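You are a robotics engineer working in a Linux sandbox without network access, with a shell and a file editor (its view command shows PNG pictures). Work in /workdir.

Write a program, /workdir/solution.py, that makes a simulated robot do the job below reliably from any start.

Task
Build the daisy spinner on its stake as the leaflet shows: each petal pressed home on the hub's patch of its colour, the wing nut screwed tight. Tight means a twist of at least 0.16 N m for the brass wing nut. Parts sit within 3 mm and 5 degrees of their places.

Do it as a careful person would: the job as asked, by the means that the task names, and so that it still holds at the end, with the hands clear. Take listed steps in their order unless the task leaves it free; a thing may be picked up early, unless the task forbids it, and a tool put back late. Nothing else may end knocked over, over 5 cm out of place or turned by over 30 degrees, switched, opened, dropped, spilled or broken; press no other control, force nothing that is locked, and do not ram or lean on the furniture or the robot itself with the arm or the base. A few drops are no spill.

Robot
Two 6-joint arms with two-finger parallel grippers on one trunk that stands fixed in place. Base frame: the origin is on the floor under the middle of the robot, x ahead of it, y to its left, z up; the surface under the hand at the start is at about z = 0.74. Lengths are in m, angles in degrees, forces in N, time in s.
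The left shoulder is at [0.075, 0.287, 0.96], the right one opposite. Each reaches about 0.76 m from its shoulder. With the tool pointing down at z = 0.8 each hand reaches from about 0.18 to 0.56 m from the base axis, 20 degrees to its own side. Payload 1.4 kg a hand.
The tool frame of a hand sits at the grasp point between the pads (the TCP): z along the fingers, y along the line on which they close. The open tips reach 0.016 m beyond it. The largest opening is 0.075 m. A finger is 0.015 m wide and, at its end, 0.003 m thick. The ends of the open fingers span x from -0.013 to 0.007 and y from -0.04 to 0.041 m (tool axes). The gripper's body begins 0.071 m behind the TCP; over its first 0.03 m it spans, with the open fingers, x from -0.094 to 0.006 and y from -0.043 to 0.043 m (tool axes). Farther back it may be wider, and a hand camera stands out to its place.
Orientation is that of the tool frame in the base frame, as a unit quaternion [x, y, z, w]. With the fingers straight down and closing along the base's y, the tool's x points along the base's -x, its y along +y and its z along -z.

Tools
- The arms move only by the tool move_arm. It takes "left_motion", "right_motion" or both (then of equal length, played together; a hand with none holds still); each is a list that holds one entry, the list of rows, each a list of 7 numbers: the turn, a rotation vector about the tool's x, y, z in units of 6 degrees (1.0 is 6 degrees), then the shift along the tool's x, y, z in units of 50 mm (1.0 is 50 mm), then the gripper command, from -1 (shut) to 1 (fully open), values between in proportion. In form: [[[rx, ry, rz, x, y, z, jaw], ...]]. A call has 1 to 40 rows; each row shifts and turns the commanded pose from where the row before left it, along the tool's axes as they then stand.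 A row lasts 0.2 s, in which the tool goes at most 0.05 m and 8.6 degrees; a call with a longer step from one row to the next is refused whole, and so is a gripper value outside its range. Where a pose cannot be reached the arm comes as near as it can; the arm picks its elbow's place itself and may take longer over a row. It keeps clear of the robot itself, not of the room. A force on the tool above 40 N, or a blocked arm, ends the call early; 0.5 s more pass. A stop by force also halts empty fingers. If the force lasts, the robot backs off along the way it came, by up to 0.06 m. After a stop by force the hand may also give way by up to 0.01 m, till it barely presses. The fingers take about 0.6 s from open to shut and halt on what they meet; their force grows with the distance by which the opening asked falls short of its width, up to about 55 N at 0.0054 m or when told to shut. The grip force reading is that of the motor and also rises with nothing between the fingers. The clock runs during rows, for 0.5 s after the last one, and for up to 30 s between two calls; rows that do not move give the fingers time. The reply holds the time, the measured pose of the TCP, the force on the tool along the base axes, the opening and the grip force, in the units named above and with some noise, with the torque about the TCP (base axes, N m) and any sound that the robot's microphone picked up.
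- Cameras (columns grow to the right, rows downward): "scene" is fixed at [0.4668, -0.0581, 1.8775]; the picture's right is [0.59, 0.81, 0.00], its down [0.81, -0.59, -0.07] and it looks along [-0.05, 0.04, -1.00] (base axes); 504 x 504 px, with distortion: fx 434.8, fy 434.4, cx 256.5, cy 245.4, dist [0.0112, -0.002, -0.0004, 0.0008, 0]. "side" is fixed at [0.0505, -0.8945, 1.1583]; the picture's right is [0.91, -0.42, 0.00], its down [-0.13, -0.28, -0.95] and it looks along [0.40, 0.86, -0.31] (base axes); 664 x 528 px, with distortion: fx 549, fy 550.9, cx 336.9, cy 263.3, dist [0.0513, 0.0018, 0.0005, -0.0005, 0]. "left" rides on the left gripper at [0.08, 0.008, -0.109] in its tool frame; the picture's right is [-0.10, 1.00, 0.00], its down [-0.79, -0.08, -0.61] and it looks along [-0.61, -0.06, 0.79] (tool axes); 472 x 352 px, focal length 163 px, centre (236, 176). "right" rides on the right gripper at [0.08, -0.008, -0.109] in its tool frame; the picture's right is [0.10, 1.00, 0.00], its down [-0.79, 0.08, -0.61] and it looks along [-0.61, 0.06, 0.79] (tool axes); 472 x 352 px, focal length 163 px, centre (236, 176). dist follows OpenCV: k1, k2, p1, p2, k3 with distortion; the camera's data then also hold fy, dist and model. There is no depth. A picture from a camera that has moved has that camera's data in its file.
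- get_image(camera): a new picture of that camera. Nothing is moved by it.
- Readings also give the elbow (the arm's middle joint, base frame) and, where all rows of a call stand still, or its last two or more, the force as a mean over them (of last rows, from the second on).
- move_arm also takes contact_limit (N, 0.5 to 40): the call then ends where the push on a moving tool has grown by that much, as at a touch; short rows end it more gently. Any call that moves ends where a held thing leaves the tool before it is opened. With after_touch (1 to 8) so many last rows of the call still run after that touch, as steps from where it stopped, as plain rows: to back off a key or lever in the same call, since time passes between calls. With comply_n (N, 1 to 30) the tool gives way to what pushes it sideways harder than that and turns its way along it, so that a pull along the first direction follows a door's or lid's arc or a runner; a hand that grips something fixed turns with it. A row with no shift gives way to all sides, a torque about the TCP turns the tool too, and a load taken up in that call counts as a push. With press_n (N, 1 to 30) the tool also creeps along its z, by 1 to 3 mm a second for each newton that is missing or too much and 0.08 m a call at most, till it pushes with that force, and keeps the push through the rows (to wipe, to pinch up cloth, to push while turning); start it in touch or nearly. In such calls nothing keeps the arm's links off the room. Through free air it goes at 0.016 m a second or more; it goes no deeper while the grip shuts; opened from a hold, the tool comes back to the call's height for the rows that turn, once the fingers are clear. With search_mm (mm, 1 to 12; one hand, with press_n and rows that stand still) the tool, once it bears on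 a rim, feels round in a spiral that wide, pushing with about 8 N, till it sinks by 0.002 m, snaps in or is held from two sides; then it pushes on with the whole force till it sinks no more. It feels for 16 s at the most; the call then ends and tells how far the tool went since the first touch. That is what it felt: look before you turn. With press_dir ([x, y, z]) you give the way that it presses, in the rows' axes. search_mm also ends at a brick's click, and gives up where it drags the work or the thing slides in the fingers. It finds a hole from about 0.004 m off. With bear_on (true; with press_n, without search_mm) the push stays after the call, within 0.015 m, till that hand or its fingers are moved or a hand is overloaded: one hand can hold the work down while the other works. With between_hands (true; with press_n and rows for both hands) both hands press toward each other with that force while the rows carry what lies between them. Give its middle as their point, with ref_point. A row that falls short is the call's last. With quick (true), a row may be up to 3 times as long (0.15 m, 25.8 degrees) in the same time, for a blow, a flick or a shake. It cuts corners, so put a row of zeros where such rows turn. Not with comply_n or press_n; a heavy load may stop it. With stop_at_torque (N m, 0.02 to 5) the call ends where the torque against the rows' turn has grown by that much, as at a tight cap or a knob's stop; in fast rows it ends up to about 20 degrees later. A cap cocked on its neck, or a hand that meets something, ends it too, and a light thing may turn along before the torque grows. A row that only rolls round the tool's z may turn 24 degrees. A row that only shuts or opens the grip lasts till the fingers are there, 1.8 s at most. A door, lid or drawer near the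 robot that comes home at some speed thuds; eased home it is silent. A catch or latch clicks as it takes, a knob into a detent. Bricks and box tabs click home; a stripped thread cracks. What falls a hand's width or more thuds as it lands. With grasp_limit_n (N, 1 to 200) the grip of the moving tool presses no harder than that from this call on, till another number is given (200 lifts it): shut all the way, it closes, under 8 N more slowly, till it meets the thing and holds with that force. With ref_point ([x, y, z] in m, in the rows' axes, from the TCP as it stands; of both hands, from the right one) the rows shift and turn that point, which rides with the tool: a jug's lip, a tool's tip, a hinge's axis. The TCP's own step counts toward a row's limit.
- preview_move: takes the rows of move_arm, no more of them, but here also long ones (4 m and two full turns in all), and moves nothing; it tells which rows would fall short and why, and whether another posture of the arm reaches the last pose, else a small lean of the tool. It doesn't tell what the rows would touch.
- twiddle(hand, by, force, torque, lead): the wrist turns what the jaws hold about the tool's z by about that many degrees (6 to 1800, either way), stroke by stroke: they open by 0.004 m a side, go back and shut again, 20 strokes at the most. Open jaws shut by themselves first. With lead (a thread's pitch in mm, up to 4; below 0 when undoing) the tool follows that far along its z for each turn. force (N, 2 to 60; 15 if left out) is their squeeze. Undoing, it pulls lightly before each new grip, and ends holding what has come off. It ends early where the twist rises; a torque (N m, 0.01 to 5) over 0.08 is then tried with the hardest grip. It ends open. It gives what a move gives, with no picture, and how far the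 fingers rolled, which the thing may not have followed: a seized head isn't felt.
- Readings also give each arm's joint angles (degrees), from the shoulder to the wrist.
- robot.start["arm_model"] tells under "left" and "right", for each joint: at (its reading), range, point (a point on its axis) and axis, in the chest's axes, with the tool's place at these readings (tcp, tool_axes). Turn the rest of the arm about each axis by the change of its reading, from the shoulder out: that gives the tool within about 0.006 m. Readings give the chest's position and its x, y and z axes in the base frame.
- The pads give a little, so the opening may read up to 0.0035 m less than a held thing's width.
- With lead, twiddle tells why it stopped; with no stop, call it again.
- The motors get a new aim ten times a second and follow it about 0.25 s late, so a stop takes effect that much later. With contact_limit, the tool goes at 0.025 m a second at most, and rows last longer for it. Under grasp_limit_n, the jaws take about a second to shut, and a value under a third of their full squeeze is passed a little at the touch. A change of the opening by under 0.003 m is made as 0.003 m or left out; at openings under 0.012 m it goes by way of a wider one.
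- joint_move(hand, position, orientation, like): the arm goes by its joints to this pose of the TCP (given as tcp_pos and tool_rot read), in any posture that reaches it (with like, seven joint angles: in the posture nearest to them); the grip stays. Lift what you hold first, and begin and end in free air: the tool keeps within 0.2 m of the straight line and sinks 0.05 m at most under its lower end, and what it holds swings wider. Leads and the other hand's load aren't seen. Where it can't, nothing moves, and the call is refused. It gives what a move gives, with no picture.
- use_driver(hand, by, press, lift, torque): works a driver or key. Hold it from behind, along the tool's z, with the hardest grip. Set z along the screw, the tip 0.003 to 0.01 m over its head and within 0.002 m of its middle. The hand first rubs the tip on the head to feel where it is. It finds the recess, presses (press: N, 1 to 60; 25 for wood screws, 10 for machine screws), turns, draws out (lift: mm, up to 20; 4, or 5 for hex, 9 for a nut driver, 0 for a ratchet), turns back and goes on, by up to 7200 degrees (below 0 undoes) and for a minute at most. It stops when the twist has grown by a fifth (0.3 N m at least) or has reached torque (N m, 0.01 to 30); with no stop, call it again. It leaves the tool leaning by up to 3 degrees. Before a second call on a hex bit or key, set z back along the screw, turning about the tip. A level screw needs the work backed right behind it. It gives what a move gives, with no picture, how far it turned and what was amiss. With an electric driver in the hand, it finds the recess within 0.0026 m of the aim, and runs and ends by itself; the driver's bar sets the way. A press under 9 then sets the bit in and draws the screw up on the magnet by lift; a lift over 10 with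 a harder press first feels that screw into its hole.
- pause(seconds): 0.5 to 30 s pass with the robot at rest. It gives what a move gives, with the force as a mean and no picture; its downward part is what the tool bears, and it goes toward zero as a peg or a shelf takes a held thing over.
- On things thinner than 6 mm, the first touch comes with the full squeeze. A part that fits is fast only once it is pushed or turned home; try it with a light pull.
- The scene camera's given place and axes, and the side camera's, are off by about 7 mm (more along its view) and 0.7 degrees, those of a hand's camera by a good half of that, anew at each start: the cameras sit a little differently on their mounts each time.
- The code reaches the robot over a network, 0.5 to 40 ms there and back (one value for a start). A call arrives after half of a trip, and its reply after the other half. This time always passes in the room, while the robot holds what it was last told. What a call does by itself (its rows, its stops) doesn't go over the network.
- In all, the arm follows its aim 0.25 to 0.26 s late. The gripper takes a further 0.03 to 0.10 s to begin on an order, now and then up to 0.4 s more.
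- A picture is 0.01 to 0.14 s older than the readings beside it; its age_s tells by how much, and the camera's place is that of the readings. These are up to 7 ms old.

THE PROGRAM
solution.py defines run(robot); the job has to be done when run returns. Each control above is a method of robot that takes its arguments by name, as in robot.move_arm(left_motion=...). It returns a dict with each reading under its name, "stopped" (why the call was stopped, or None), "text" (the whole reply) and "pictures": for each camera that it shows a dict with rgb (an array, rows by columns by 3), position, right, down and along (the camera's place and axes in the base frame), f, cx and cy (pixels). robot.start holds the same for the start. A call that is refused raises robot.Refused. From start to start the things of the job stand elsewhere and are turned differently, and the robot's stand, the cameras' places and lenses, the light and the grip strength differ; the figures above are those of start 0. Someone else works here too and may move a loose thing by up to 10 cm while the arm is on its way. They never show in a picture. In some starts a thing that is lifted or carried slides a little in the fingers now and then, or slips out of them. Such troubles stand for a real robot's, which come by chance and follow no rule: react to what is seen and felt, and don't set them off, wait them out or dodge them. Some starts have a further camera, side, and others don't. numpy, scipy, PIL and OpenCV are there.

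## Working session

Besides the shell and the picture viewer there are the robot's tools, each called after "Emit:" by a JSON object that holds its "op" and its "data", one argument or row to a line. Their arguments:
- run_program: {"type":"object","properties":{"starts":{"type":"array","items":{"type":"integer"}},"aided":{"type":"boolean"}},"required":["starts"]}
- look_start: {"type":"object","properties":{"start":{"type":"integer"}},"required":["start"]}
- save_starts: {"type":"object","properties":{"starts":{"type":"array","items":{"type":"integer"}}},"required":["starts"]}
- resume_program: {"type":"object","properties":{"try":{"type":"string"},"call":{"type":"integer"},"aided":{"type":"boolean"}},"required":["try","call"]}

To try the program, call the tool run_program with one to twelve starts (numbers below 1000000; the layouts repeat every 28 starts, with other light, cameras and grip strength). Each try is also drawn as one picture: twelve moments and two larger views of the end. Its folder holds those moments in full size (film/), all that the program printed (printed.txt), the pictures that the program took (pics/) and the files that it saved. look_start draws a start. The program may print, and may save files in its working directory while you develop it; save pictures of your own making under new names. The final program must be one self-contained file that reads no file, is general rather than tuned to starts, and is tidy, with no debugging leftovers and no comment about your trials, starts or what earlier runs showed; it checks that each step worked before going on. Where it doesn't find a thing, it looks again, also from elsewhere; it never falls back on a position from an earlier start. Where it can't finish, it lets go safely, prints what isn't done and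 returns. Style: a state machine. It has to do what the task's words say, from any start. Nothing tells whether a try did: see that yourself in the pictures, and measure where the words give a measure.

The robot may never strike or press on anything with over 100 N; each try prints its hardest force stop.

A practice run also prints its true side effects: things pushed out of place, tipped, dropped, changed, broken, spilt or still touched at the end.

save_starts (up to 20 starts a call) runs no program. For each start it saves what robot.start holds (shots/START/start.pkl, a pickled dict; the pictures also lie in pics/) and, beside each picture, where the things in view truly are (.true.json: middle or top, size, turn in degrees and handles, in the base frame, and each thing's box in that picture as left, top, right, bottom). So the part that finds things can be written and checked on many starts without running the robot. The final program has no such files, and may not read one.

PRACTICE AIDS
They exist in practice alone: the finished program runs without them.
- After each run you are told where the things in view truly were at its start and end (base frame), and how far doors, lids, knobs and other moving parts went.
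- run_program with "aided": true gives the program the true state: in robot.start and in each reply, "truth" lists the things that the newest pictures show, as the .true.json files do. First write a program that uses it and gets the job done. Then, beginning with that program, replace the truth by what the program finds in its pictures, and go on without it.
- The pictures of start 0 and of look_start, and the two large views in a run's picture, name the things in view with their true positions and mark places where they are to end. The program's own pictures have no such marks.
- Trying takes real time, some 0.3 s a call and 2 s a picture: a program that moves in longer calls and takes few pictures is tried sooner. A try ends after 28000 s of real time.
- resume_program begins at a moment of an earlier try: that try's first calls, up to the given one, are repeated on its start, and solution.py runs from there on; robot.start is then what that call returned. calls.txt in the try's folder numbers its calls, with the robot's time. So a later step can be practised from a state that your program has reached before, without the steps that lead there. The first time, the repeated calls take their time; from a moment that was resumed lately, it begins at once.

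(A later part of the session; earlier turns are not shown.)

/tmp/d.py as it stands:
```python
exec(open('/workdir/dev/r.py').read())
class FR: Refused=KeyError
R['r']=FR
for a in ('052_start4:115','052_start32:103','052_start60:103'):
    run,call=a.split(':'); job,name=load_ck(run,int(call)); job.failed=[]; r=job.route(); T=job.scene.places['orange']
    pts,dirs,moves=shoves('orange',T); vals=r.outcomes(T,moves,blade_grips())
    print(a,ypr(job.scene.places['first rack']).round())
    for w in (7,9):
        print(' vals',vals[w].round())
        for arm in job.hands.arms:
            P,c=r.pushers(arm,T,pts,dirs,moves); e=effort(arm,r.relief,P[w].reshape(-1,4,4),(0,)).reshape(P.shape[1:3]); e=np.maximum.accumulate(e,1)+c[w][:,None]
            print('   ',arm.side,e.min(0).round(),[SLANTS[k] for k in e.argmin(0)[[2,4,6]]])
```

View /workdir/view/b.png

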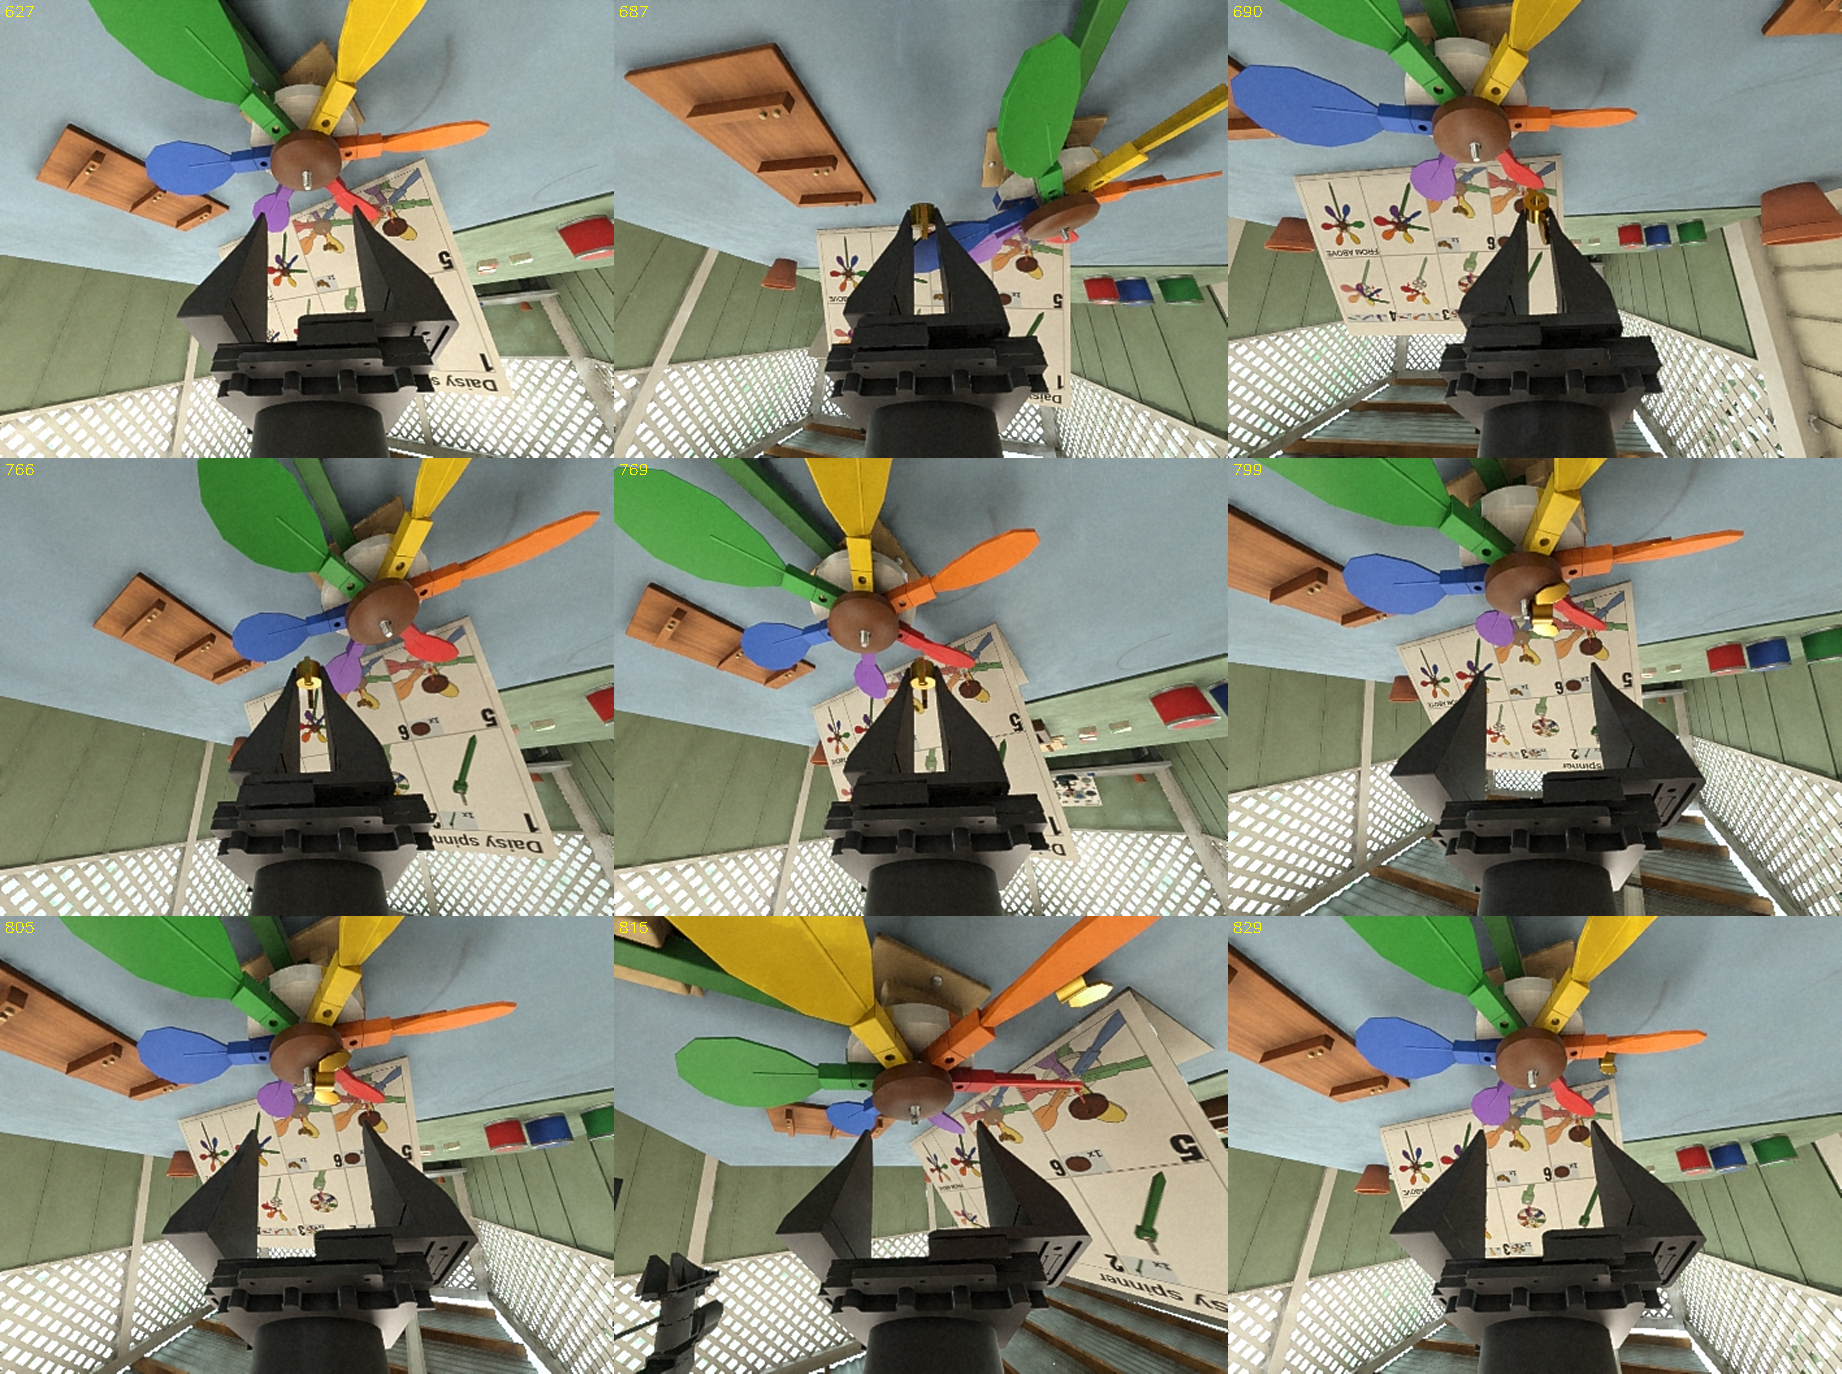

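```bash
cd /workdir && awk '$1>=677 && $1<=800' runs/068_start213/ck/pics.txt | awk '{printf "%s w%s  xyz %.3f %.3f %.3f  zaxis %.2f %.2f %.2f xaxis %.2f %.2f %.2f\n",$1,$2,$6,$10,$14,$5,$9,$13,$3,$7,$11}'; grep -n -E "^ *(68[3-9]|690)\b" runs/068_start213/calls.txt | cut -c1-260; ls runs/068_start213 runs/068_start213/ck | head -40
```

```text
677 w0.03140  xyz 0.359 0.061 0.846  zaxis 0.84 -0.47 -0.29 xaxis 0.50 0.86 0.05
679 w0.03140  xyz 0.358 0.055 0.819  zaxis 0.86 -0.43 -0.28 xaxis 0.46 0.89 0.05
681 w0.03140  xyz 0.361 0.059 0.797  zaxis 0.85 -0.45 -0.28 xaxis 0.48 0.88 0.05
684 w0.01600  xyz 0.360 0.062 0.842  zaxis 0.84 -0.45 -0.31 xaxis 0.49 0.87 0.05
687 w0.01600  xyz 0.401 0.021 0.898  zaxis 0.89 -0.19 -0.41 xaxis 0.19 0.98 -0.04
690 w0.01540  xyz 0.442 0.146 0.921  zaxis 0.97 -0.07 -0.25 xaxis 0.08 1.00 0.03
694 w0.01540  xyz 0.289 0.137 0.848  zaxis 0.53 0.80 -0.28 xaxis -0.82 0.57 0.05
697 w0.01540  xyz 0.300 0.167 0.894  zaxis 0.50 0.64 -0.59 xaxis -0.75 0.66 0.08
704 w0.02530  xyz 0.322 0.218 0.931  zaxis 0.43 0.43 -0.79 xaxis -0.71 0.71 -0.00
707 w0.02530  xyz 0.422 0.294 0.925  zaxis -0.36 -0.56 -0.75 xaxis 0.93 -0.25 -0.26
710 w0.05820  xyz 0.260 0.277 0.929  zaxis 0.43 -0.18 -0.88 xaxis 0.35 0.94 -0.02
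712 w0.05820  xyz 0.259 0.277 0.900  zaxis 0.43 -0.17 -0.89 xaxis 0.33 0.94 -0.02
714 w0.05820  xyz 0.258 0.276 0.880  zaxis 0.43 -0.17 -0.89 xaxis 0.33 0.94 -0.02
717 w0.04420  xyz 0.259 0.274 0.929  zaxis 0.44 -0.17 -0.88 xaxis 0.33 0.94 -0.02
720 w0.04420  xyz 0.389 0.209 0.930  zaxis -0.30 -0.36 -0.88 xaxis 0.77 -0.63 -0.00
727 w0.05410  xyz 0.376 0.195 0.929  zaxis -0.34 -0.51 -0.79 xaxis 0.84 -0.55 -0.01
730 w0.05410  xyz 0.248 0.238 0.886  zaxis 0.57 -0.70 -0.43 xaxis 0.82 0.49 0.28
733 w0.05820  xyz 0.337 0.150 0.941  zaxis 0.12 0.08 -0.99 xaxis -0.77 0.64 -0.04
735 w0.05820  xyz 0.335 0.150 0.911  zaxis 0.12 0.08 -0.99 xaxis -0.77 0.64 -0.04
737 w0.05820  xyz 0.335 0.150 0.896  zaxis 0.12 0.08 -0.99 xaxis -0.77 0.64 -0.04
740 w0.04420  xyz 0.335 0.150 0.944  zaxis 0.12 0.07 -0.99 xaxis -0.76 0.64 -0.05
743 w0.04380  xyz 0.372 0.398 0.829  zaxis 0.42 -0.90 -0.08 xaxis 0.91 0.41 0.08
750 w0.05380  xyz 0.442 0.317 0.932  zaxis -0.11 -0.61 -0.79 xaxis 0.98 -0.18 0.00
753 w0.05380  xyz 0.309 0.308 0.888  zaxis 0.79 -0.44 -0.43 xaxis 0.58 0.77 0.28
756 w0.03010  xyz 0.333 0.186 0.874  zaxis 0.67 0.57 -0.47 xaxis -0.63 0.78 0.03
758 w0.03010  xyz 0.335 0.188 0.843  zaxis 0.66 0.58 -0.47 xaxis -0.64 0.76 0.03
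760 w0.03010  xyz 0.337 0.186 0.825  zaxis 0.66 0.58 -0.47 xaxis -0.65 0.76 0.03
763 w0.01600  xyz 0.338 0.184 0.873  zaxis 0.66 0.59 -0.47 xaxis -0.65 0.76 0.03
766 w0.01600  xyz 0.437 0.112 0.941  zaxis 0.72 -0.51 -0.48 xaxis 0.58 0.81 0.02
769 w0.01600  xyz 0.494 0.202 0.940  zaxis 0.72 -0.51 -0.48 xaxis 0.58 0.81 0.02
799 w0.07490  xyz 0.444 0.139 0.901  zaxis 0.92 -0.37 -0.14 xaxis 0.38 0.92 0.06
683:683 819.1 s move_arm
684:684 819.1 s get_image
685:685 819.4 s preview_move
686:686 822.1 s move_arm
687:687 822.1 s get_image
688:688 822.3 s preview_move
689:689 824.8 s move_arm
690:690 824.8 s get_image
runs/068_start213:
calls.txt
ck
film
film.png
log.txt
pics
printed.txt
solution.py

runs/068_start213/ck:
0.pkl
1003.pkl
1006.pkl
1012.pkl
1015.pkl
1021.pkl
1024.pkl
1030.pkl
1033.pkl
1039.pkl
105.pkl
115.pkl
136.pkl
144.pkl
156.pkl
206.pkl
217.pkl
223.pkl
233.pkl
265.pkl
277.pkl
289.pkl
295.pkl
309.pkl
316.pkl
322.pkl
332.pkl
356.pkl
368.pkl
```

```bash
cd /workdir && cat src/i_body.py && cat src/f_arm.py
```

```text
# ------------------------------------------------- both arms in the room

# The hand's yaw, pitch and roll (degrees), and the camera's distance, for the views from which an arm learns its errors.
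LESSONS = ((0, 10, 0, 0.28), (70, 0, 0, 0.24), (-70, 0, 0, 0.24), (0, 30, 0, 0.22),
           (90, -10, -25, 0.23), (-90, -10, 25, 0.23), (30, 20, 0, 0.21))


def gaze(R, point, distance):
    """The tool's pose with these axes at which its camera has a clear view of a point."""
    return pose(R, point - R @ (EYE + distance * SIGHT))


def parking_place(arm):
    k = SIDES[arm.side]
    return pose(tool_pose(k * 60 * DEG, 0)[:3, :3], (0.2, k * 0.55, 0.97))


class Body:
    """The two arms, of which one works while the other is parked, and the part that the working one holds."""

    def __init__(self, robot, scene):
        self.robot, self.scene = robot, scene
        self.arms = [Arm(robot, side) for side in SIDES]
        self.arm = None
        self.part, self.held = None, None

    def relief(self, *without):
        return Relief(self.scene.without(self.part, *without))

    def load(self):
        return None if self.part is None else apply(self.held, cloud_of(self.part))

    def rise(self, height=HOVER):
        """Lifts the hand straight up as far as it reaches, or else draws it up and back."""
        arm = self.arm
        for part in (1, 0.7, 0.4):
            goal = shift(z=part * height) @ arm.pose
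            if arm.reaches(goal, -1):
                return arm.move(goal, 0.06)
        arm.follow(arm.arc(raised(arm.side, arm.joints, 0.6 * height, 0.002)), free=False)

    def get_clear(self):
        """Lifts the hand till there is room all round it and its load."""
        for _ in range(3):
            if self.relief().lack(self.arm.pose[None], (self.arm.width,), (PASSING,), self.load())[0, 0] > 0:
                self.rise(0.035)

    def swing(self, goal):
        """Takes the working arm to a posture by a way that touches nothing."""
        arm = self.arm
        if arm.room(goal) < -1 * DEG:
            raise Setback(f'the {arm.side} arm cannot take that posture')
        for _ in range(2):
            for way in ways(arm, self.relief(), goal, self.load())[:4]:
                if arm.allowed([forward(arm.side, q) for q in way]):
                    arm.follow(way)
                    return arm.jump(arm.command) if arm.adrift else None
            self.get_clear()
            arm.grip(arm.opening)
        raise Setback(f'there is no free way for the {arm.side} arm')

    def go(self, T):
        self.swing(self.arm.solve(T))

    def park(self):
        if self.arm is not None:
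            self.swing(inverse(self.arm.side, parking_place(self.arm)))
        self.arm = None

    def use(self, arm):
        """Makes an arm the working one."""
        if self.arm is not arm:
            self.park()
        self.arm = arm

    def overview(self):
        """The fixed camera's picture."""
        data = self.robot.get_image(camera='scene')['pictures']['scene']
        return Picture(data, camera_pose(data))

    def views(self, points, distances, count, without=()):
        """Pictures of some points on the table, from directions well apart."""
        arm, middle = self.arm, points.mean(0)
        options = [(gaze(leaning(arm, middle, lean, yaw), middle, distance), 20 * distance)
                   for distance in distances for lean in (-15, 0, 15, 30, 45, 58) for yaw in range(-90, 91, 30)]
        poses, costs = (np.array(column) for column in zip(*options))
        free = arm.reaches(poses, 6) & (self.relief().lack(poses, (arm.width, arm.opening), (PASSING,))[:, 0] < 0)
        poses, costs = poses[free], costs[free]
        eyes = (poses @ arm.mount)[:, :3, 3]
        for shape, T in self.scene.shapes('robot', *without):
            if np.linalg.norm(apply(T, shape.middle) - middle) < shape.radius + 0.1:
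                costs += [5 * shape.hides(eye, apply(inv(T), points)).mean() for eye in apply(inv(T), eyes)]
        sights = unit(eyes - middle)
        costs += 2 * (1 - sights[:, 2])
        pictures = []
        for _ in range(count + 4):
            if len(pictures) == count or not np.isfinite(costs).any():
                break
            k = (costs + 0.25 * abs(arm.solve(poses) - arm.joints).max(1)).argmin()
            costs[k] = np.inf
            try:
                self.go(poses[k])
            except Setback:
                continue
            pictures.append(arm.look())
            costs += 4 * np.maximum(0, 1 - np.arccos(np.clip(sights @ sights[k], -1, 1)) / (45 * DEG))
        return pictures

    def calibrate(self):
        """Learns the working arm's errors from views of the cradle, and returns these views."""
        arm, cradle = self.arm, self.scene.places['cradle']
        point, pictures = apply(cradle, (-0.04, 0, 0.02)), []
        for *angles, distance in LESSONS:
            for lean in (0, 10, 20, 30):
                try:
                    self.go(gaze(leaning(arm, point, lean, *angles), point, distance))
                    break
                except Setback:
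                    continue
            picture = arm.look()
            pictures.append(picture)
            options = []
            for _, T in search(SHAPES[STAND], [cradle @ turn(Z, yaw * DEG) for yaw in (-8, -4, 0, 4, 8)], picture,
                               0.06 if len(arm.sightings) < 3 else 0.02)[:2]:
                T = fit(SHAPES[STAND], T, [picture], leeway(4, 4, 15, 15), COARSE)[0]
                T, firmness = fit(SHAPES['cradle'], T, [picture], leeway(4, 4, 15, 15), FINE, [(SHAPES['stake'], T)])
                options.append((likeness(SHAPES['cradle'], T, picture, [(SHAPES['stake'], T)])[0], T, firmness))
            score, T, firmness = max(options, key=lambda option: option[0], default=(0, None, None))
            if score > 0.5:
                arm.learn(picture, T, firmness, cradle)
        if len(arm.sightings) < 4:
            raise Setback(f'the {arm.side} camera did not see the cradle well enough')
        arm.table_colour = np.median([picture.table_colour for picture in pictures], axis=0)
        for picture in pictures:
            picture.pose = arm.true_pose(picture.joints, picture.slack) @ arm.mount
        return pictures
# ---------------------------------------------------------------- the arms

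STIFFNESS = np.array([80.0, 80, 80, 10, 10, 10])
STICKING = np.radians([0.22, 0.75, 0.45, 0.35, 0.35, 0.35])
WIDEST = 0.075
MOUNTS = {'left': untwist(np.array([-0.4965, -0.5473, 1.6016, 0.08, 0.0079, -0.1092])),
          'right': untwist(np.array([-0.5335, -0.4837, 1.4155, 0.08, -0.0079, -0.1088]))}
# joint offsets, shift of the arm's foot, play in the turret
USUAL_ERROR = np.r_[np.zeros(9), 0.12 * DEG]
ERROR_SPREAD = np.r_[np.radians([1.0, 0.7, 0.7, 3, 3, 3]), 0.015, 0.015, 0.012, 0.08 * DEG]


class Setback(Exception):
    """A step did not go as planned."""


class Arm:
    """One arm. Poses are true ones: the readings' errors are learnt from the hand's camera."""

    def __init__(self, robot, side):
        self.robot, self.side = robot, side
        self.error, self.mount, self.sightings = USUAL_ERROR.copy(), MOUNTS[side], []
        self.table_colour, self.stretch = None, 0.0
        self.slack, self.bias, self.lead = 0.0, np.zeros(6), np.zeros(6)
        self.joints, self.snaps = None, 0
        self.take(robot.start)
        self.command, self.adrift, self.opening = self.read_pose, False, WIDEST

    def take(self, reply):
        side = self.side
        self.reply = reply
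        self.snaps += 'snap' in str(reply.get('heard', ''))
        self.read_pose = pose(Rotation.from_quat(reply[side + '_tool_rot']).as_matrix(), reply[side + '_tcp_pos'])
        self.width = reply[side + '_gripper_width']
        self.force = np.array(reply.get(side + '_mean force', reply[side + '_wrist_force']))
        self.moment = np.array(reply[side + '_moment'])
        angles, k = np.radians(reply[side + '_joint angles']), SIDES[side]
        q = np.array([-k * angles[0], angles[1], angles[3] - 90 * DEG, angles[4],
                      k * (angles[5] - 90 * DEG), -k * angles[6]])
        weights = np.r_[[1.0] * 3, [4.0] * 3]
        miss = twist(inv(forward(side, q)) @ self.read_pose) * weights
        J = jacobian(side, q) * weights[:, None]
        q += np.linalg.solve(J.T @ J + np.eye(6), J.T @ miss)
        if self.joints is not None:
            self.slack = float(np.clip(self.slack + (q[0] - self.joints[0]) / max(self.error[9], 0.03 * DEG), -1, 1))
        self.joints = q

    def true_pose(self, q, slack, error=None):
        error = self.error if error is None else error
        q = q + error[:6]
        q[0] -= slack * error[9]
        return shift(*error[6:9]) @ forward(self.side, q)

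    @property
    def pose(self):
        return self.true_pose(self.joints, self.slack)

    def solve(self, T):
        """The joint readings at which the tool truly is at T."""
        return inverse(self.side, shift(*-self.error[6:9]) @ T) - self.error[:6]

    def room(self, q):
        """How far the joints are from their nearest limit. The elbow must stay off the trunk, and bent as it truly is."""
        bend = (LONGEST_SPAN - span_of(q) - self.stretch * np.cos(q[..., 0])) / (1.5 * MM)
        spare = np.minimum(bend, (elbow_gap(self.side, q) - 0.085) / (3 * MM)) * DEG
        return np.nan_to_num(np.minimum(np.minimum(q - LOW, HIGH - q).min(-1), spare), nan=-1.0)

    def distance(self, points):
        """How far points are from the turret's axis."""
        return np.linalg.norm(points[..., :2] - TURRET[:2] * (1, SIDES[self.side]), axis=-1)

    def reaches(self, T, spare=0.0):
        return self.room(self.solve(T)) > spare * DEG

    # seeing

    def look(self):
        data = self.robot.get_image(camera=self.side)['pictures'][self.side]
        blockers = [(hand_shape_seen(self.width), inv(self.mount))]
        picture = Picture(data, self.pose @ self.mount, blockers, self.table_colour)
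        picture.joints, picture.slack = self.joints, self.slack
        return picture

    def find_mount(self):
        """Finds where the camera sits on the hand, from the outline of the fingers."""
        picture = self.look()
        picture.blockers = []
        shape, expected = fingers_shape(self.width), self.pose @ self.mount @ inv(MOUNTS[self.side])
        T, _ = fit(shape, expected, [picture], leeway(0.3, 0.3, 4, 4), COARSE + FINE)
        self.mount = inv(T) @ picture.pose
        return likeness(shape, T, picture)[0]

    def learn(self, picture, seen, firmness, truly):
        """Corrects the readings' errors by a thing that was seen at one pose and is known to be at another."""
        doubt = np.linalg.inv(firmness) + np.linalg.inv(leeway(0.15, 0.12, 0.4, 0.4))
        weights = np.linalg.inv(np.linalg.cholesky(doubt))
        self.sightings.append((picture.joints, picture.slack, self.mount @ inv(picture.pose) @ seen, inv(truly), weights))

        def misses(error):
            return np.array([w @ twist(back @ self.true_pose(q, slack, error) @ held)
                             for q, slack, held, back, w in self.sightings])

        for _ in range(3):
            now = misses(self.error)
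            J = np.stack([(misses(self.error + 1e-3 * step) - now) / 1e-3 for step in np.diag(ERROR_SPREAD)], 2)
            trust = 1 / np.sqrt(1 + np.sum(now ** 2, 1) / 24) if len(now) > 3 else np.ones(len(now))
            J, now = (J * trust[:, None, None]).reshape(-1, 10), (now * trust[:, None]).ravel()
            off = (self.error - USUAL_ERROR) / ERROR_SPREAD
            self.error = self.error - ERROR_SPREAD * np.linalg.solve(J.T @ J + np.eye(10), J.T @ now + off)
        self.stretch = max(0.0, (forward(self.side, HOME) - forward(self.side, HOME + self.error[:6]))[0, 3])

    # moving

    def rows(self, commands):
        rows, at = [], self.command
        for T in commands:
            distance, angle = gap(at, T)
            count = max(1, math.ceil(max(distance / 0.048, angle / (8.3 * DEG))))
            for step in [between(at, T, (i + 1) / count) for i in range(count)]:
                move = twist(inv(at) @ step)
                rows.append([float(v) for v in np.r_[move[:3] / (6 * DEG), move[3:] / 0.05, 2 * self.opening / WIDEST - 1]])
                at = step
        return rows

    def play(self, commands, **options):
        """Sends commanded poses, one to a row."""
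        rows = self.rows(commands)
        self.command = commands[-1]
        for first in range(0, len(rows), 40):
            reply = self.robot.move_arm(**{self.side + '_motion': [rows[first:first + 40]]}, **options)
            self.take(reply)
            if reply['stopped']:
                self.command, self.lead = self.read_pose, np.zeros(6)
                raise Setback(f"the {self.side} arm was {reply['stopped']}")
            if 'out of reach' in reply['text']:
                # The robot's own aim has fallen short as well, and is only roughly known till the next jump.
                self.command, self.adrift = forward(self.side, self.joints + self.lead + self.bias), True
                raise Setback(f'the {self.side} arm fell short')

    def jump(self, command):
        """Lets the robot find its own way to a commanded pose, through free air."""
        self.take(self.robot.joint_move(hand=self.side, position=command[:3, 3].tolist(),
                                        orientation=Rotation.from_matrix(command[:3, :3]).as_quat().tolist()))
        self.command, self.adrift = command, False

    def commands(self, way, force=None, torque=None):
        """The commands that take the soft, sticking joints along a way while the tool pushes."""
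        commands, at = [], self.joints.copy()
        at[0] -= self.slack * self.error[9]
        for q in way:
            going = abs(q - at) > 0.03 * DEG
            self.lead = np.where(going, np.sign(q - at) * (STICKING + np.eye(6)[0] * self.error[9]), self.lead)
            at = np.where(going, q, at)
            aim = q + self.lead + self.bias
            if force is not None:
                R = self.true_pose(q, 0)[:3, :3]
                wrench = np.r_[R.T @ (np.zeros(3) if torque is None else torque), R.T @ force]
                aim = aim + jacobian(self.side, q + self.error[:6]).T @ wrench / STIFFNESS
            commands.append(forward(self.side, np.clip(aim, LOW - 2.5 * DEG, HIGH + 2.5 * DEG)))
        return commands

    def follow(self, way, free=True, **options):
        """Goes along a list of joint readings; in free air it learns how the joints hang."""
        self.play(self.commands(list(way) + [way[-1]]), **options)
        if free:
            wanted = way[-1] + np.eye(6)[0] * self.slack * self.error[9]
            self.bias = np.clip(self.bias + 0.4 * np.clip(wanted - self.joints, -0.6 * DEG, 0.6 * DEG), -2 * DEG, 2 * DEG)

    def line(self, T, pace, start=None):
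        """The joint readings along a straight line, at this pace in m/s."""
        start = self.pose if start is None else start
        distance, angle = gap(start, T)
        count = max(1, math.ceil(max(distance, 0.2 * angle) / (0.2 * pace)))
        way = [self.solve(between(start, T, (i + 1) / count)) for i in range(count)]
        if self.room(np.array(way)).min() < min(-1.5 * DEG, self.room(self.joints) - 0.5 * DEG):
            raise Setback(f'the {self.side} arm cannot reach along that line')
        return way

    def move(self, T, pace=0.1, free=True):
        self.follow(self.line(T, pace), free)

    def settle(self, T, within=0.6 * MM):
        """Goes to a pose in free air, and tries again while the joints stick short of it."""
        for _ in range(4):
            self.move(T, 0.04)
            if np.linalg.norm((apply(self.pose, TIP * Z) - apply(T, TIP * Z)) * (1, 1, 0.4)) < within:
                break

    def push(self, poses, force):
        """Pushes with a force while it goes through some poses, one to a row, unless that is beyond the arm."""
        commands = self.commands([self.solve(T) for T in poses], force)
        if self.allowed(commands):
            self.play(commands)

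    def wait(self, seconds):
        """Stands still, which gives the fingers time to shut on nothing."""
        self.play([self.command] * round(seconds / 0.2))

    def arc(self, goal, start=None):
        """The joint readings of an even swing of all joints."""
        start = self.joints if start is None else start
        count = max(1, math.ceil(abs(goal - start) @ (0.45, 0.4, 0.3, 0.2, 0.2, 0.15) / 0.055),
                    math.ceil(abs(goal - start).max() / (7 * DEG)))
        return [start + (goal - start) * (i + 1) / count for i in range(count)]

    def allowed(self, commands):
        """Whether the robot will follow some commands, as far as its joints and its own body are concerned."""
        return 'fall short' not in self.robot.preview_move(**{self.side + '_motion': [self.rows(commands)[:40]]})['text']

    def grip(self, opening, force=None):
        """Moves the fingers. A part that shifts between them may halt them once."""
        self.opening = float(np.clip(opening, 0, WIDEST))
        options = {} if force is None else {'grasp_limit_n': force}
        try:
            self.play([self.command], **options)
        except Setback:
            self.play([self.command], **options)


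def hand_shape_seen(opening):
    """What the hand's camera sees of the hand."""
    shape = Shape()
    for side in (-1, 1):
        shape.loft(*finger_sections(side, opening))
    return shape.box(-95, 8, -46, 46, -101, -61).drum(36, -200, -101, 8, (-44, 0)).done()
```

```bash
cd /workdir && sed -n 1,215p src/g_plan.py
```

```text
# ------------------------------------------------------------ room to move

CELL, CORNER, CELLS = 0.002, np.array([-0.1, -0.8]), np.array([550, 800])
# For each grade of room, the clearance (mm) of fingers and load to the side and below, and that of the palm.
GRADES = ((0, 0, 4), (2, 0.5, 8), (4, 1, 14), (14, 16, 22))
TIGHT, FAIR, AMPLE, PASSING = range(4)
HOVER, PINCH = 0.05, 0.02
# Costs, by which plans are compared: of setting a part down to take it anew, and of working at the very end of the reach.
REGRIP, LAST_RESORT = 6.0, 30.0
# The hand camera's place in the tool's frame, and the way in which it has a clear view.
EYE, SIGHT = np.array([0.08, 0, -0.109]), np.array([-0.25, 0, 0.968])
CELL_PLACES = CORNER + CELL * (np.moveaxis(np.indices(CELLS), 0, 2) + 0.5)


def cells_of(points):
    return tuple(np.moveaxis(np.clip(((points[..., :2] - CORNER) / CELL).astype(int), 0, CELLS - 1), -1, 0))


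def top_view(shape, T):
    """The height of a shape's top over the cells of the map (0 beside it), and the cells that this tile takes."""
    def span(corners):
        cells = (apply(T, corners)[:, :2] - CORNER) / CELL
        return np.clip([cells.min(0) - 1, cells.max(0) + 2], 0, CELLS).astype(int)

    first, last = span(shape.hull)
    tile = np.zeros(last - first, np.float32)
    for planes, corners in zip(shape.pieces, shape.corners):
        (i0, j0), (i1, j1) = span(corners)
        normals = planes[:, :3] @ T[:3, :3].T
        heights = planes[:, 3] + normals @ T[:3, 3] + 0.7 * MM - CELL_PLACES[i0:i1, j0:j1] @ normals[:, :2].T
        heights /= normals[:, 2] + 1e-9
        up = normals[:, 2] + 1e-9 > 0
        top, bottom = heights[..., up].min(2), heights[..., ~up].max(2)
        part = tile[i0 - first[0]:i1 - first[0], j0 - first[1]:j1 - first[1]]
        np.maximum(part, np.where(top >= bottom, top, 0), out=part)
    return tile, np.s_[first[0]:last[0], first[1]:last[1]]


@functools.lru_cache(64)
def tile_of(name, place):
    return top_view(SHAPES[name], np.frombuffer(place).reshape(4, 4))


@functools.lru_cache(None)
def cloud_of(name):
    return SHAPES[name].cloud(5)


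@functools.lru_cache(None)
def hand_clouds(*openings):
    """Points on the fingers, which move between these openings (mm), and on the palm."""
    stretches = [(opening, np.s_[:2], 3.5) for opening in set(openings)]
    stretches += [(opening, np.s_[1:4], 7) for opening in set(openings)] + [(max(openings), np.s_[3:], 11)]
    fingers = [Shape().loft(*finger_sections(side, opening * MM)[levels]).done().cloud(spacing)
               for opening, levels, spacing in stretches for side in (-1, 1)]
    return np.vstack(fingers), palm_shape(max(openings) * MM).cloud(16)


class Relief:
    """The heights of the table and the things on it, each also widened by some margins."""

    def __init__(self, places, fence=None, floor=TABLE):
        heights = np.full(CELLS, floor, np.float32)
        if fence is not None:
            heights[fence] += 0.025
        for name, T in places.items():
            tile, cells = tile_of(name, T.tobytes())
            np.maximum(heights[cells], tile, out=heights[cells])
        self.widened = {0: heights}
        for step in range(1, 12):
            heights = cv2.dilate(heights, cv2.getStructuringElement(cv2.MORPH_CROSS if step % 2 == 0 else cv2.MORPH_RECT, (3, 3)))
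            if any(2 * step in (grade[0], grade[2]) for grade in GRADES):
                self.widened[2 * step] = heights

    def dips(self, points):
        """How deep each point lies under the relief."""
        return self.widened[0][cells_of(points)] - points[:, 2]

    def depths(self, poses, points, margins):
        """How deep the points dip into the relief at each pose, for each (side, below) margin in mm."""
        depths = np.empty((len(poses), len(margins)))
        for first in range(0, len(poses), 200):
            T = poses[first:first + 200].astype(np.float32)
            x, y, z = np.moveaxis(T[:, :3, :3] @ points.T.astype(np.float32) + T[:, :3, 3:], 1, 0)
            i, j = (np.clip(((v - np.float32(CORNER[k])) / np.float32(CELL)).astype(np.int32), 0, CELLS[k] - 1)
                    for k, v in enumerate((x, y)))
            cells = i * np.int32(CELLS[1]) + j
            for k, (side, below) in enumerate(margins):
                depths[first:first + 200, k] = (self.widened[side].ravel()[cells] - z).max(1) + below * MM
        return depths

    def lack(self, poses, openings, grades, load=None):
        """How much room the hand lacks at each pose for each grade; below 0 it has that room."""
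        fingers, palm = hand_clouds(*(round(opening / MM) for opening in openings))
        fingers = fingers if load is None else np.vstack([fingers, load])
        return np.maximum(self.depths(poses, fingers, [GRADES[g][:2] for g in grades]),
                          self.depths(poses, palm, [GRADES[g][2:] * 2 for g in grades]))


ROBOT_ALONE = Relief({'robot': np.eye(4)}, floor=0.0)


def covers(upper, lower, places):
    """Whether one thing lies or hangs over another."""
    (a, a_cells), (b, b_cells) = (tile_of(name, places[name].tobytes()) for name in (upper, lower))
    shared = [(max(p.start, q.start), min(p.stop, q.stop)) for p, q in zip(a_cells, b_cells)]
    if any(start >= stop for start, stop in shared):
        return False
    a, b = (tile[tuple(slice(start - c.start, stop - c.start) for (start, stop), c in zip(shared, cells))]
            for tile, cells in ((a, a_cells), (b, b_cells)))
    both = (a > 0) & (b > 0)
    return bool(both.sum() > 12 and np.mean(a[both] - b[both]) > 0)


def strain(arm, poses):
    """What it costs to reach poses and to hover over them: nothing with room in all joints, endless out of reach."""
    q = arm.solve(poses)
    least = np.minimum(arm.room(q), arm.room(arm.solve(shift(z=HOVER) @ poses)) + 2 * DEG) / DEG
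    motor_height = poses[:, 2, 3] - poses[:, 2, :3] @ WRIST_TO_TCP + WRIST_MOTOR * np.cos(q[:, 1:4].sum(1)) - TABLE
    return np.where((least > 0.5) & (motor_height > 0.04), 4 * np.exp((3 - least) / 3.5) + LAST_RESORT * (least < 3), np.inf)


def effort(arm, relief, poses, openings):
    """What it costs to bring the hand to each of these poses from above."""
    costs = strain(arm, poses)
    near = np.isfinite(costs)
    short = relief.lack(poses[near], openings, (TIGHT, FAIR, AMPLE)) > 0
    costs[near] += np.where(short[:, 0], np.inf, 3.0 * short[:, 1] + short[:, 2])
    # The robot keeps the hand off its own body by the readings, not by where the hand truly is.
    near = np.isfinite(costs) & (poses[:, 0, 3] + np.minimum(0, poses[:, 0, :3] @ EYE) < 0.25)
    as_read = np.array([forward(arm.side, q) for q in arm.solve(poses[near])]).reshape(-1, 4, 4)
    costs[near] += np.where(ROBOT_ALONE.lack(as_read, openings, (FAIR,))[:, 0] > 0, np.inf, 0)
    return costs


def raised(side, q, up, back):
    """The joints with the tool higher and nearer to the turret, and the wrist bent as before."""
    q = q.copy()
    goal = forward(side, q)[:3, 3] + (-back * math.cos(q[0]), -back * math.sin(q[0]), up)
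    for _ in range(4):
        T = forward(side, q)
        J = T[:3, :3] @ jacobian(side, q)[3:, 1:3]
        q[1:3] += np.linalg.solve(J.T @ J + 1e-4 * np.eye(2), J.T @ (goal - T[:3, 3]))
        q[1:3] = np.clip(q[1:3], LOW[1:3] + 3 * DEG, HIGH[1:3] - 3 * DEG)
    return q


def ways(arm, relief, goal, load=None):
    """Ways from where the arm stands to a posture that touch nothing, the shortest and roomiest first."""
    start, found = arm.joints, []
    lifts = ((0, 0), (0.03, 0), (0.07, 0.01), (0.12, 0.04), (0.06, -0.05), (0.18, 0))
    for first, second in [(a, b) for a in lifts for b in lifts if a == b or (0, 0) in (a, b)]:
        stops = [start, raised(arm.side, start, *first), raised(arm.side, goal, *second), goal]
        way = [q for a, b in zip(stops, stops[1:]) if abs(a - b).max() > 1e-3 for q in arm.arc(b, a)] or [goal]
        steps = np.array([start] + way)
        samples = np.vstack([steps[:-1] + s * np.diff(steps, axis=0) for s in (0.25, 0.5, 0.75, 1)])
        lack = relief.lack(np.array([arm.true_pose(q, 0) for q in samples]), (arm.width, arm.opening), (TIGHT, PASSING), load)
        ends = relief.lack(np.array([arm.pose, arm.true_pose(goal, 0)]), (arm.width, arm.opening), (TIGHT, PASSING), load)
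        if lack[:, 0].max() <= max(0, ends[0, 0]):
            found.append((len(way) + 60 * np.maximum(lack[:, 1], 0).sum() + 1500 * max(0, lack[:, 1].max() - max(0, *ends[:, 1])), way))
            if lack[:, 1].max() <= 0 and first == second:
                break
    return [way for _, way in sorted(found, key=lambda option: option[0])]


# ------------------------------------------------------- grips and regrips

def tool_pose(yaw, pitch, tips=(0, 0, 0)):
    """The tool's pose with its fingertips at a point. With no yaw and a positive pitch they lean ahead, along x."""
    return pose(rot(Z * yaw) @ rot(-Y * pitch) @ np.diag([-1.0, 1, -1]), tips) @ shift(-0.7 * MM, 0, -TIP)


def outward(arm, point):
    """The heading from the arm's turret to a point."""
    return heading(point - TURRET * (1, SIDES[arm.side], 1))


def leaning(arm, point, lean, yaw, pitch=0, roll=0):
    """The tool's axes, turned by some degrees from upright and then leant so that the fingers point away from the turret."""
    return (rot(Z * outward(arm, point)) @ rot(-Y * lean * DEG) @ rot(Z * yaw * DEG) @ rot(X * roll * DEG)
            @ tool_pose(0, pitch * DEG)[:3, :3])


@dataclass
class Grip:
    """A way to hold a part: the tool's pose in the part's frame, and the opening (m) before and after shutting."""
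    pose: np.ndarray
    opening: float
    width: float
    force: float
    cost: float
    finishing: bool = False

    @property
    def release(self):
        return min(self.opening - 0.001, self.width + 0.0085)


# How a petal rests on the table, the right way up and overturned.
PETAL_RESTS = {False: turn(X, -13 * DEG), True: turn(Y, 2.5 * DEG) @ turn(X, 159 * DEG)}


def overturned(name, T):
    return bool(name in PATCHES and (T @ BLADE)[2, 2] < 0)


@functools.lru_cache(None)
def grips_for(name, over=False):
    if over:
        return [replace(grip, pose=OVER @ grip.pose, finishing=grip.pose[0, 2] > 0.55 and grip.pose[0, 3] < 0.01)
                for grip in grips_for(name)]
    grips = []

    def add(T, opening, width, *rest):
        fingers, palm = (SHAPES[name].distance(apply(T, cloud)).min() for cloud in hand_clouds(opening))
```

```bash
cd /workdir && cat dev/t_ck.py; sed -n 1,200p dev/r.py
```

```text
"""t_ck.py run:call ...: plans on from a checkpoint with perfect hands, till the part is taken"""
exec(open('/workdir/dev/r.py').read())
class FR: Refused=KeyError
def angle_between(a,b): return math.acos(float(np.clip(unit(a)@unit(b),-1,1)))
R['r']=FR
for a in sys.argv[1:]:
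    run,call=a.split(':'); job,name=load_ck(run,int(call)); sc=job.scene; sc.__dict__.setdefault('table_top',np.ones(CELLS,bool)); n=job.part; job.failed=[]; out=[]; t0=time.time()
    job.over=overturned(n,sc.places[n])
    for _ in range(6):
        cost,state,plan=job.best_step()
        if not np.isfinite(cost): out.append('NONE'); break
        if state.__name__=='take': out.append('take %.0f %s'%(cost,fmt(plan[:2]))); break
        arm,tools,by,g=plan; T=sc.places[n]; sc.places[n]=at_rest(n,by@T)
        out.append('%s %.0f %s tip%s lean%.0f n%d -> %s'%(fmt(g) if g else 'push',cost,arm.side,(apply(inv(T)@tools[0],TIP*Z)*1000).round()[:2],angle_between(tools[0][:3,2],-Z)/DEG,len(tools),ypr(sc.places[n]).round()[[0,3,4]]))
    print(a,name,'%.0fs'%(time.time()-t0),*out,sep='\n   ')
"""dev run harness: log.txt with details, checkpoints ck/<call>.pkl at each state; RESUME=(run,call) goes on from one"""
exec(open('/workdir/dev/d.py').read())
import io, resource, traceback
LOG=open('log.txt','w',buffering=1) if START is not None else sys.stdout
def log(*a): print(*a,file=LOG)
def fmt(v):
    if isinstance(v,np.ndarray) and v.shape==(4,4): return str(ypr(v).round(1))
    if isinstance(v,(float,np.floating)): return '%.4g'%v
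    if isinstance(v,list) and v and isinstance(v[0],tuple): return '.'
    if isinstance(v,(tuple,list)): return '('+','.join(fmt(x) for x in v[:5])+')'
    if isinstance(v,(str,bool,int,type(None),np.bool_)): return str(v)
    if isinstance(v,Arm): return v.side
    if isinstance(v,Grip): return 'G(p%.0f %s o%.0f)'%(math.asin(np.clip(v.pose[0,2],-1,1))/DEG,(apply(v.pose,TIP*Z)*1000).round(),v.opening*1000)
    return '.'
R={}
def trace(cls,name,extra=None):
    if START is None: return
    f=getattr(cls,name)
    def g(self,*a,**k):
        pre=extra(self,a,None) if extra else None
        r=f(self,*a,**k); log('   [%d] %s %s -> %s %s'%(R['r'].n,name,' '.join(fmt(x) for x in a if fmt(x).strip('(.,)')),fmt(r),extra(self,a,pre) if extra else '')); return r
    setattr(cls,name,g)
def _held(s,a,pre): return s.held if pre is None else 'chg %s plan %s w%.1f'%(tw(inv(pre)@s.held).round(1),tw(s.grip.pose@s.held).round(1),s.arm.width*1000)
trace(Hands,'check_hold',_held)
trace(Spinner,'track',lambda s,a,pre:'' if pre is None else fmt(s.places['hub' if s.built else 'stake']))
trace(Scene,'update',lambda s,a,pre:'' if pre is None else fmt(s.places.get(a[0]))+(' rib %.1f'%s.ribs[a[0]] if a[0] in PATCHES else ''))
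trace(Builder,'sight_seat',lambda s,a,pre:'' if pre is None else 'rel %s'%tw(inv(s.scene.places['hub']@mounting(s.part))@s.held_at()).round(1))
trace(Scene,'bare'); trace(Hands,'sight'); trace(Builder,'hop'); trace(Builder,'release_nut'); trace(Builder,'tighten_nut'); trace(Builder,'see_nut',lambda s,a,pre:'' if pre is None else fmt(s.scene.places['nut']))
trace(Route,'best_take'); trace(Route,'best_slide'); trace(Route,'best_put'); trace(Arm,'find_mount')
trace(Arm,'grip',lambda s,a,pre:'' if pre is None else 'w%.1f'%(s.width*1000))
def _mv(s,a,pre): return '' if pre is None else 'miss %s F%s'%(((apply(s.pose,TIP*Z)-apply(a[0],TIP*Z))*1000).round(1),s.force.round())
_move=Arm.move
def move(s,T,pace=0.1,free=True):
    _move(s,T,pace,free)
    if not free: log('   [%d] down %s'%(R['r'].n,_mv(s,[T],1)))
Arm.move=move
_settle=Arm.settle
def settle(s,T,*a):
    n=R['r'].n; _settle(s,T,*a); log('   [%d] settle x%d %s'%(R['r'].n,R['r'].n-n,_mv(s,[T],1)))
Arm.settle=settle
_look=Arm.look
def look(s):
    p=_look(s); os.makedirs('ck',exist_ok=True); open('ck/pics.txt','a').write('%d %.5f %s\n'%(R['r'].n,s.width,' '.join('%.6f'%v for v in p.pose.ravel()))); return p
Arm.look=look
exec(open('/workdir/dev/pic.py').read())
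class Spy2(Spy):
    def __getattr__(s,name):
        def f(**k):
            r=getattr(s.r,name)(**k); s.n+=1; s.last=r; s.t=r.get('time_s',s.__dict__.get('t',0))
            s.truth.update({t['name']:t for t in r.get('truth',[])})
            if r.get('stopped') or 'heard' in r['text']: log('   ! [%d]'%s.n,r.get('stopped'),r.get('heard'),[l for l in r['text'].split('\n') if 'heard' in l])
            return r
        return f
class Pk(pickle.Pickler):
    def persistent_id(s,o):
        if isinstance(o,Spy): return 'robot'
        if isinstance(o,type) and globals().get(o.__name__) is o and o.__module__ not in ('builtins','numpy'): return o.__name__
class Un(pickle.Unpickler):
    def persistent_load(s,i): return R.get('r') if i=='robot' else globals()[i]
def load_ck(run,call):
    job,name=Un(open(f'/workdir/runs/{run}/ck/{call}.pkl','rb')).load()
    job.__dict__.setdefault('over',False); job.scene.__dict__.setdefault('ribs',dict.fromkeys(PATCHES,-SLIGHT))
    for a in job.hands.arms: a.__dict__.setdefault('adrift',False)
    g=job.hands.grip
    if g is not None and 'for_building' in g.__dict__: g.finishing=g.__dict__.pop('for_building')
    return job,name
_step=Job.step; SEQ=[]; STOP=None
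def step(job,state):
    r=R['r']; os.makedirs('ck',exist_ok=True); job.hands.arms and [setattr(a,'reply',{k:v for k,v in a.reply.items() if k!='pictures'}) for a in job.hands.arms]
    if not os.path.exists(f'ck/{r.n}.pkl'): Pk(open(f'ck/{r.n}.pkl','wb')).dump((job,state.__name__))
    log('== %d t%.0f cpu%.0f %s %s%s %s'%(r.n,r.__dict__.get('t',0),time.process_time(),state.__name__,job.part,' aside'*job.aside,job.hands.arm and job.hands.arm.side))
    if STOP and STOP(job,state): return None
    def guarded():
        try: return state()
        except (ValueError,LookupError,cv2.error) as e:
            if isinstance(e,job.robot.Refused): raise
            raise RuntimeError('BUG') from e
    guarded.__name__=state.__name__
    return _step(job,guarded)
Job.step=step
_print=print
def print(*a,**k):
    if 'file' not in k: _print('[%d]'%R['r'].n if 'r' in R else '',*a,file=LOG)
    R['np']=R.get('np',0)+('file' not in k and not str(a[0]).endswith(' is on'))
    if 'file' in k or not str(a[0]).endswith(' is on') and (R['np']<8 or str(a[0]).startswith(('not done','the daisy'))): _print(*(['[%d]'%R['r'].n] if 'r' in R and 'file' not in k else []),*a,**k)
def summary(robot):
    if not robot.truth or STOP: return
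    robot.get_image(camera='scene'); t=robot.truth; h=t['spinner hub']; out=[]
    for c in ORDER[1:7]:
        p=t[c+' petal']; d=rot(-Z*(h['yaw']+PATCHES[c])*DEG)@(np.array(p['centre'])-h['centre'])*1000
        out.append('%s %.0f/%.0f/%.0f/%d'%(c[0],d[0]-78,d[1],d[2]-7,(p['yaw']-h['yaw']+180)%360-180))
    s=' '.join(out)+' nutz %.0f'%((t['brass wing nut']['centre'][2]-0.83)*1000); log('SUM',s); _print(s)
if START is None: print=_print
_built=Job.built
def built(job,seat):
    _built(job,seat)
    if job.part in PATCHES and START is not None:
        p=job.hands.arm.look(); H=job.scene.places['hub']; B=[(SHAPES[n],H@mounting(n)) for n in job.spinner.built if n!='hub']
        H=fit(SHAPES['hub'],H,[p],leeway(1.5,3,3,2.5),(4,*FINE),B)[0]; T=fit(SHAPES[job.part],H@mounting(job.part),[p],leeway(3,4,0.6,0.6),(4,*FINE))[0]
        log('   SEAT',job.part,tw(inv(H@mounting(job.part))@T).round(1))
Job.built=built
RESUME=None
def run(robot):
    R['r']=robot=Spy2(robot)
    try:
        if RESUME is None: Job(robot).run()
        else:
            robot.n=RESUME[1]; job,name=load_ck(*RESUME); job.wake=getattr(job,name); job.run()
    except Exception:
        traceback.print_exc(); traceback.print_exc(file=LOG)
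    try: summary(robot)
    except Exception as e: _print('no summary',repr(e))
    _print('cpu %.0f mem %d'%(time.process_time(),resource.getrusage(resource.RUSAGE_SELF).ru_maxrss/1024))
_follow=Arm.follow
def follow(s,way,free=True,**k):
    b=s.bias.copy(); _follow(s,way,free,**k)
    if free and START is not None:
        os.makedirs('ck',exist_ok=True); open('ck/droop.txt','a').write(' '.join('%.5f'%v for v in np.r_[R['r'].n,SIDES[s.side],way[-1],s.lead,b,s.joints,s.slack*s.error[9],inverse(s.side,s.command)])+'\n')
Arm.follow=follow
```

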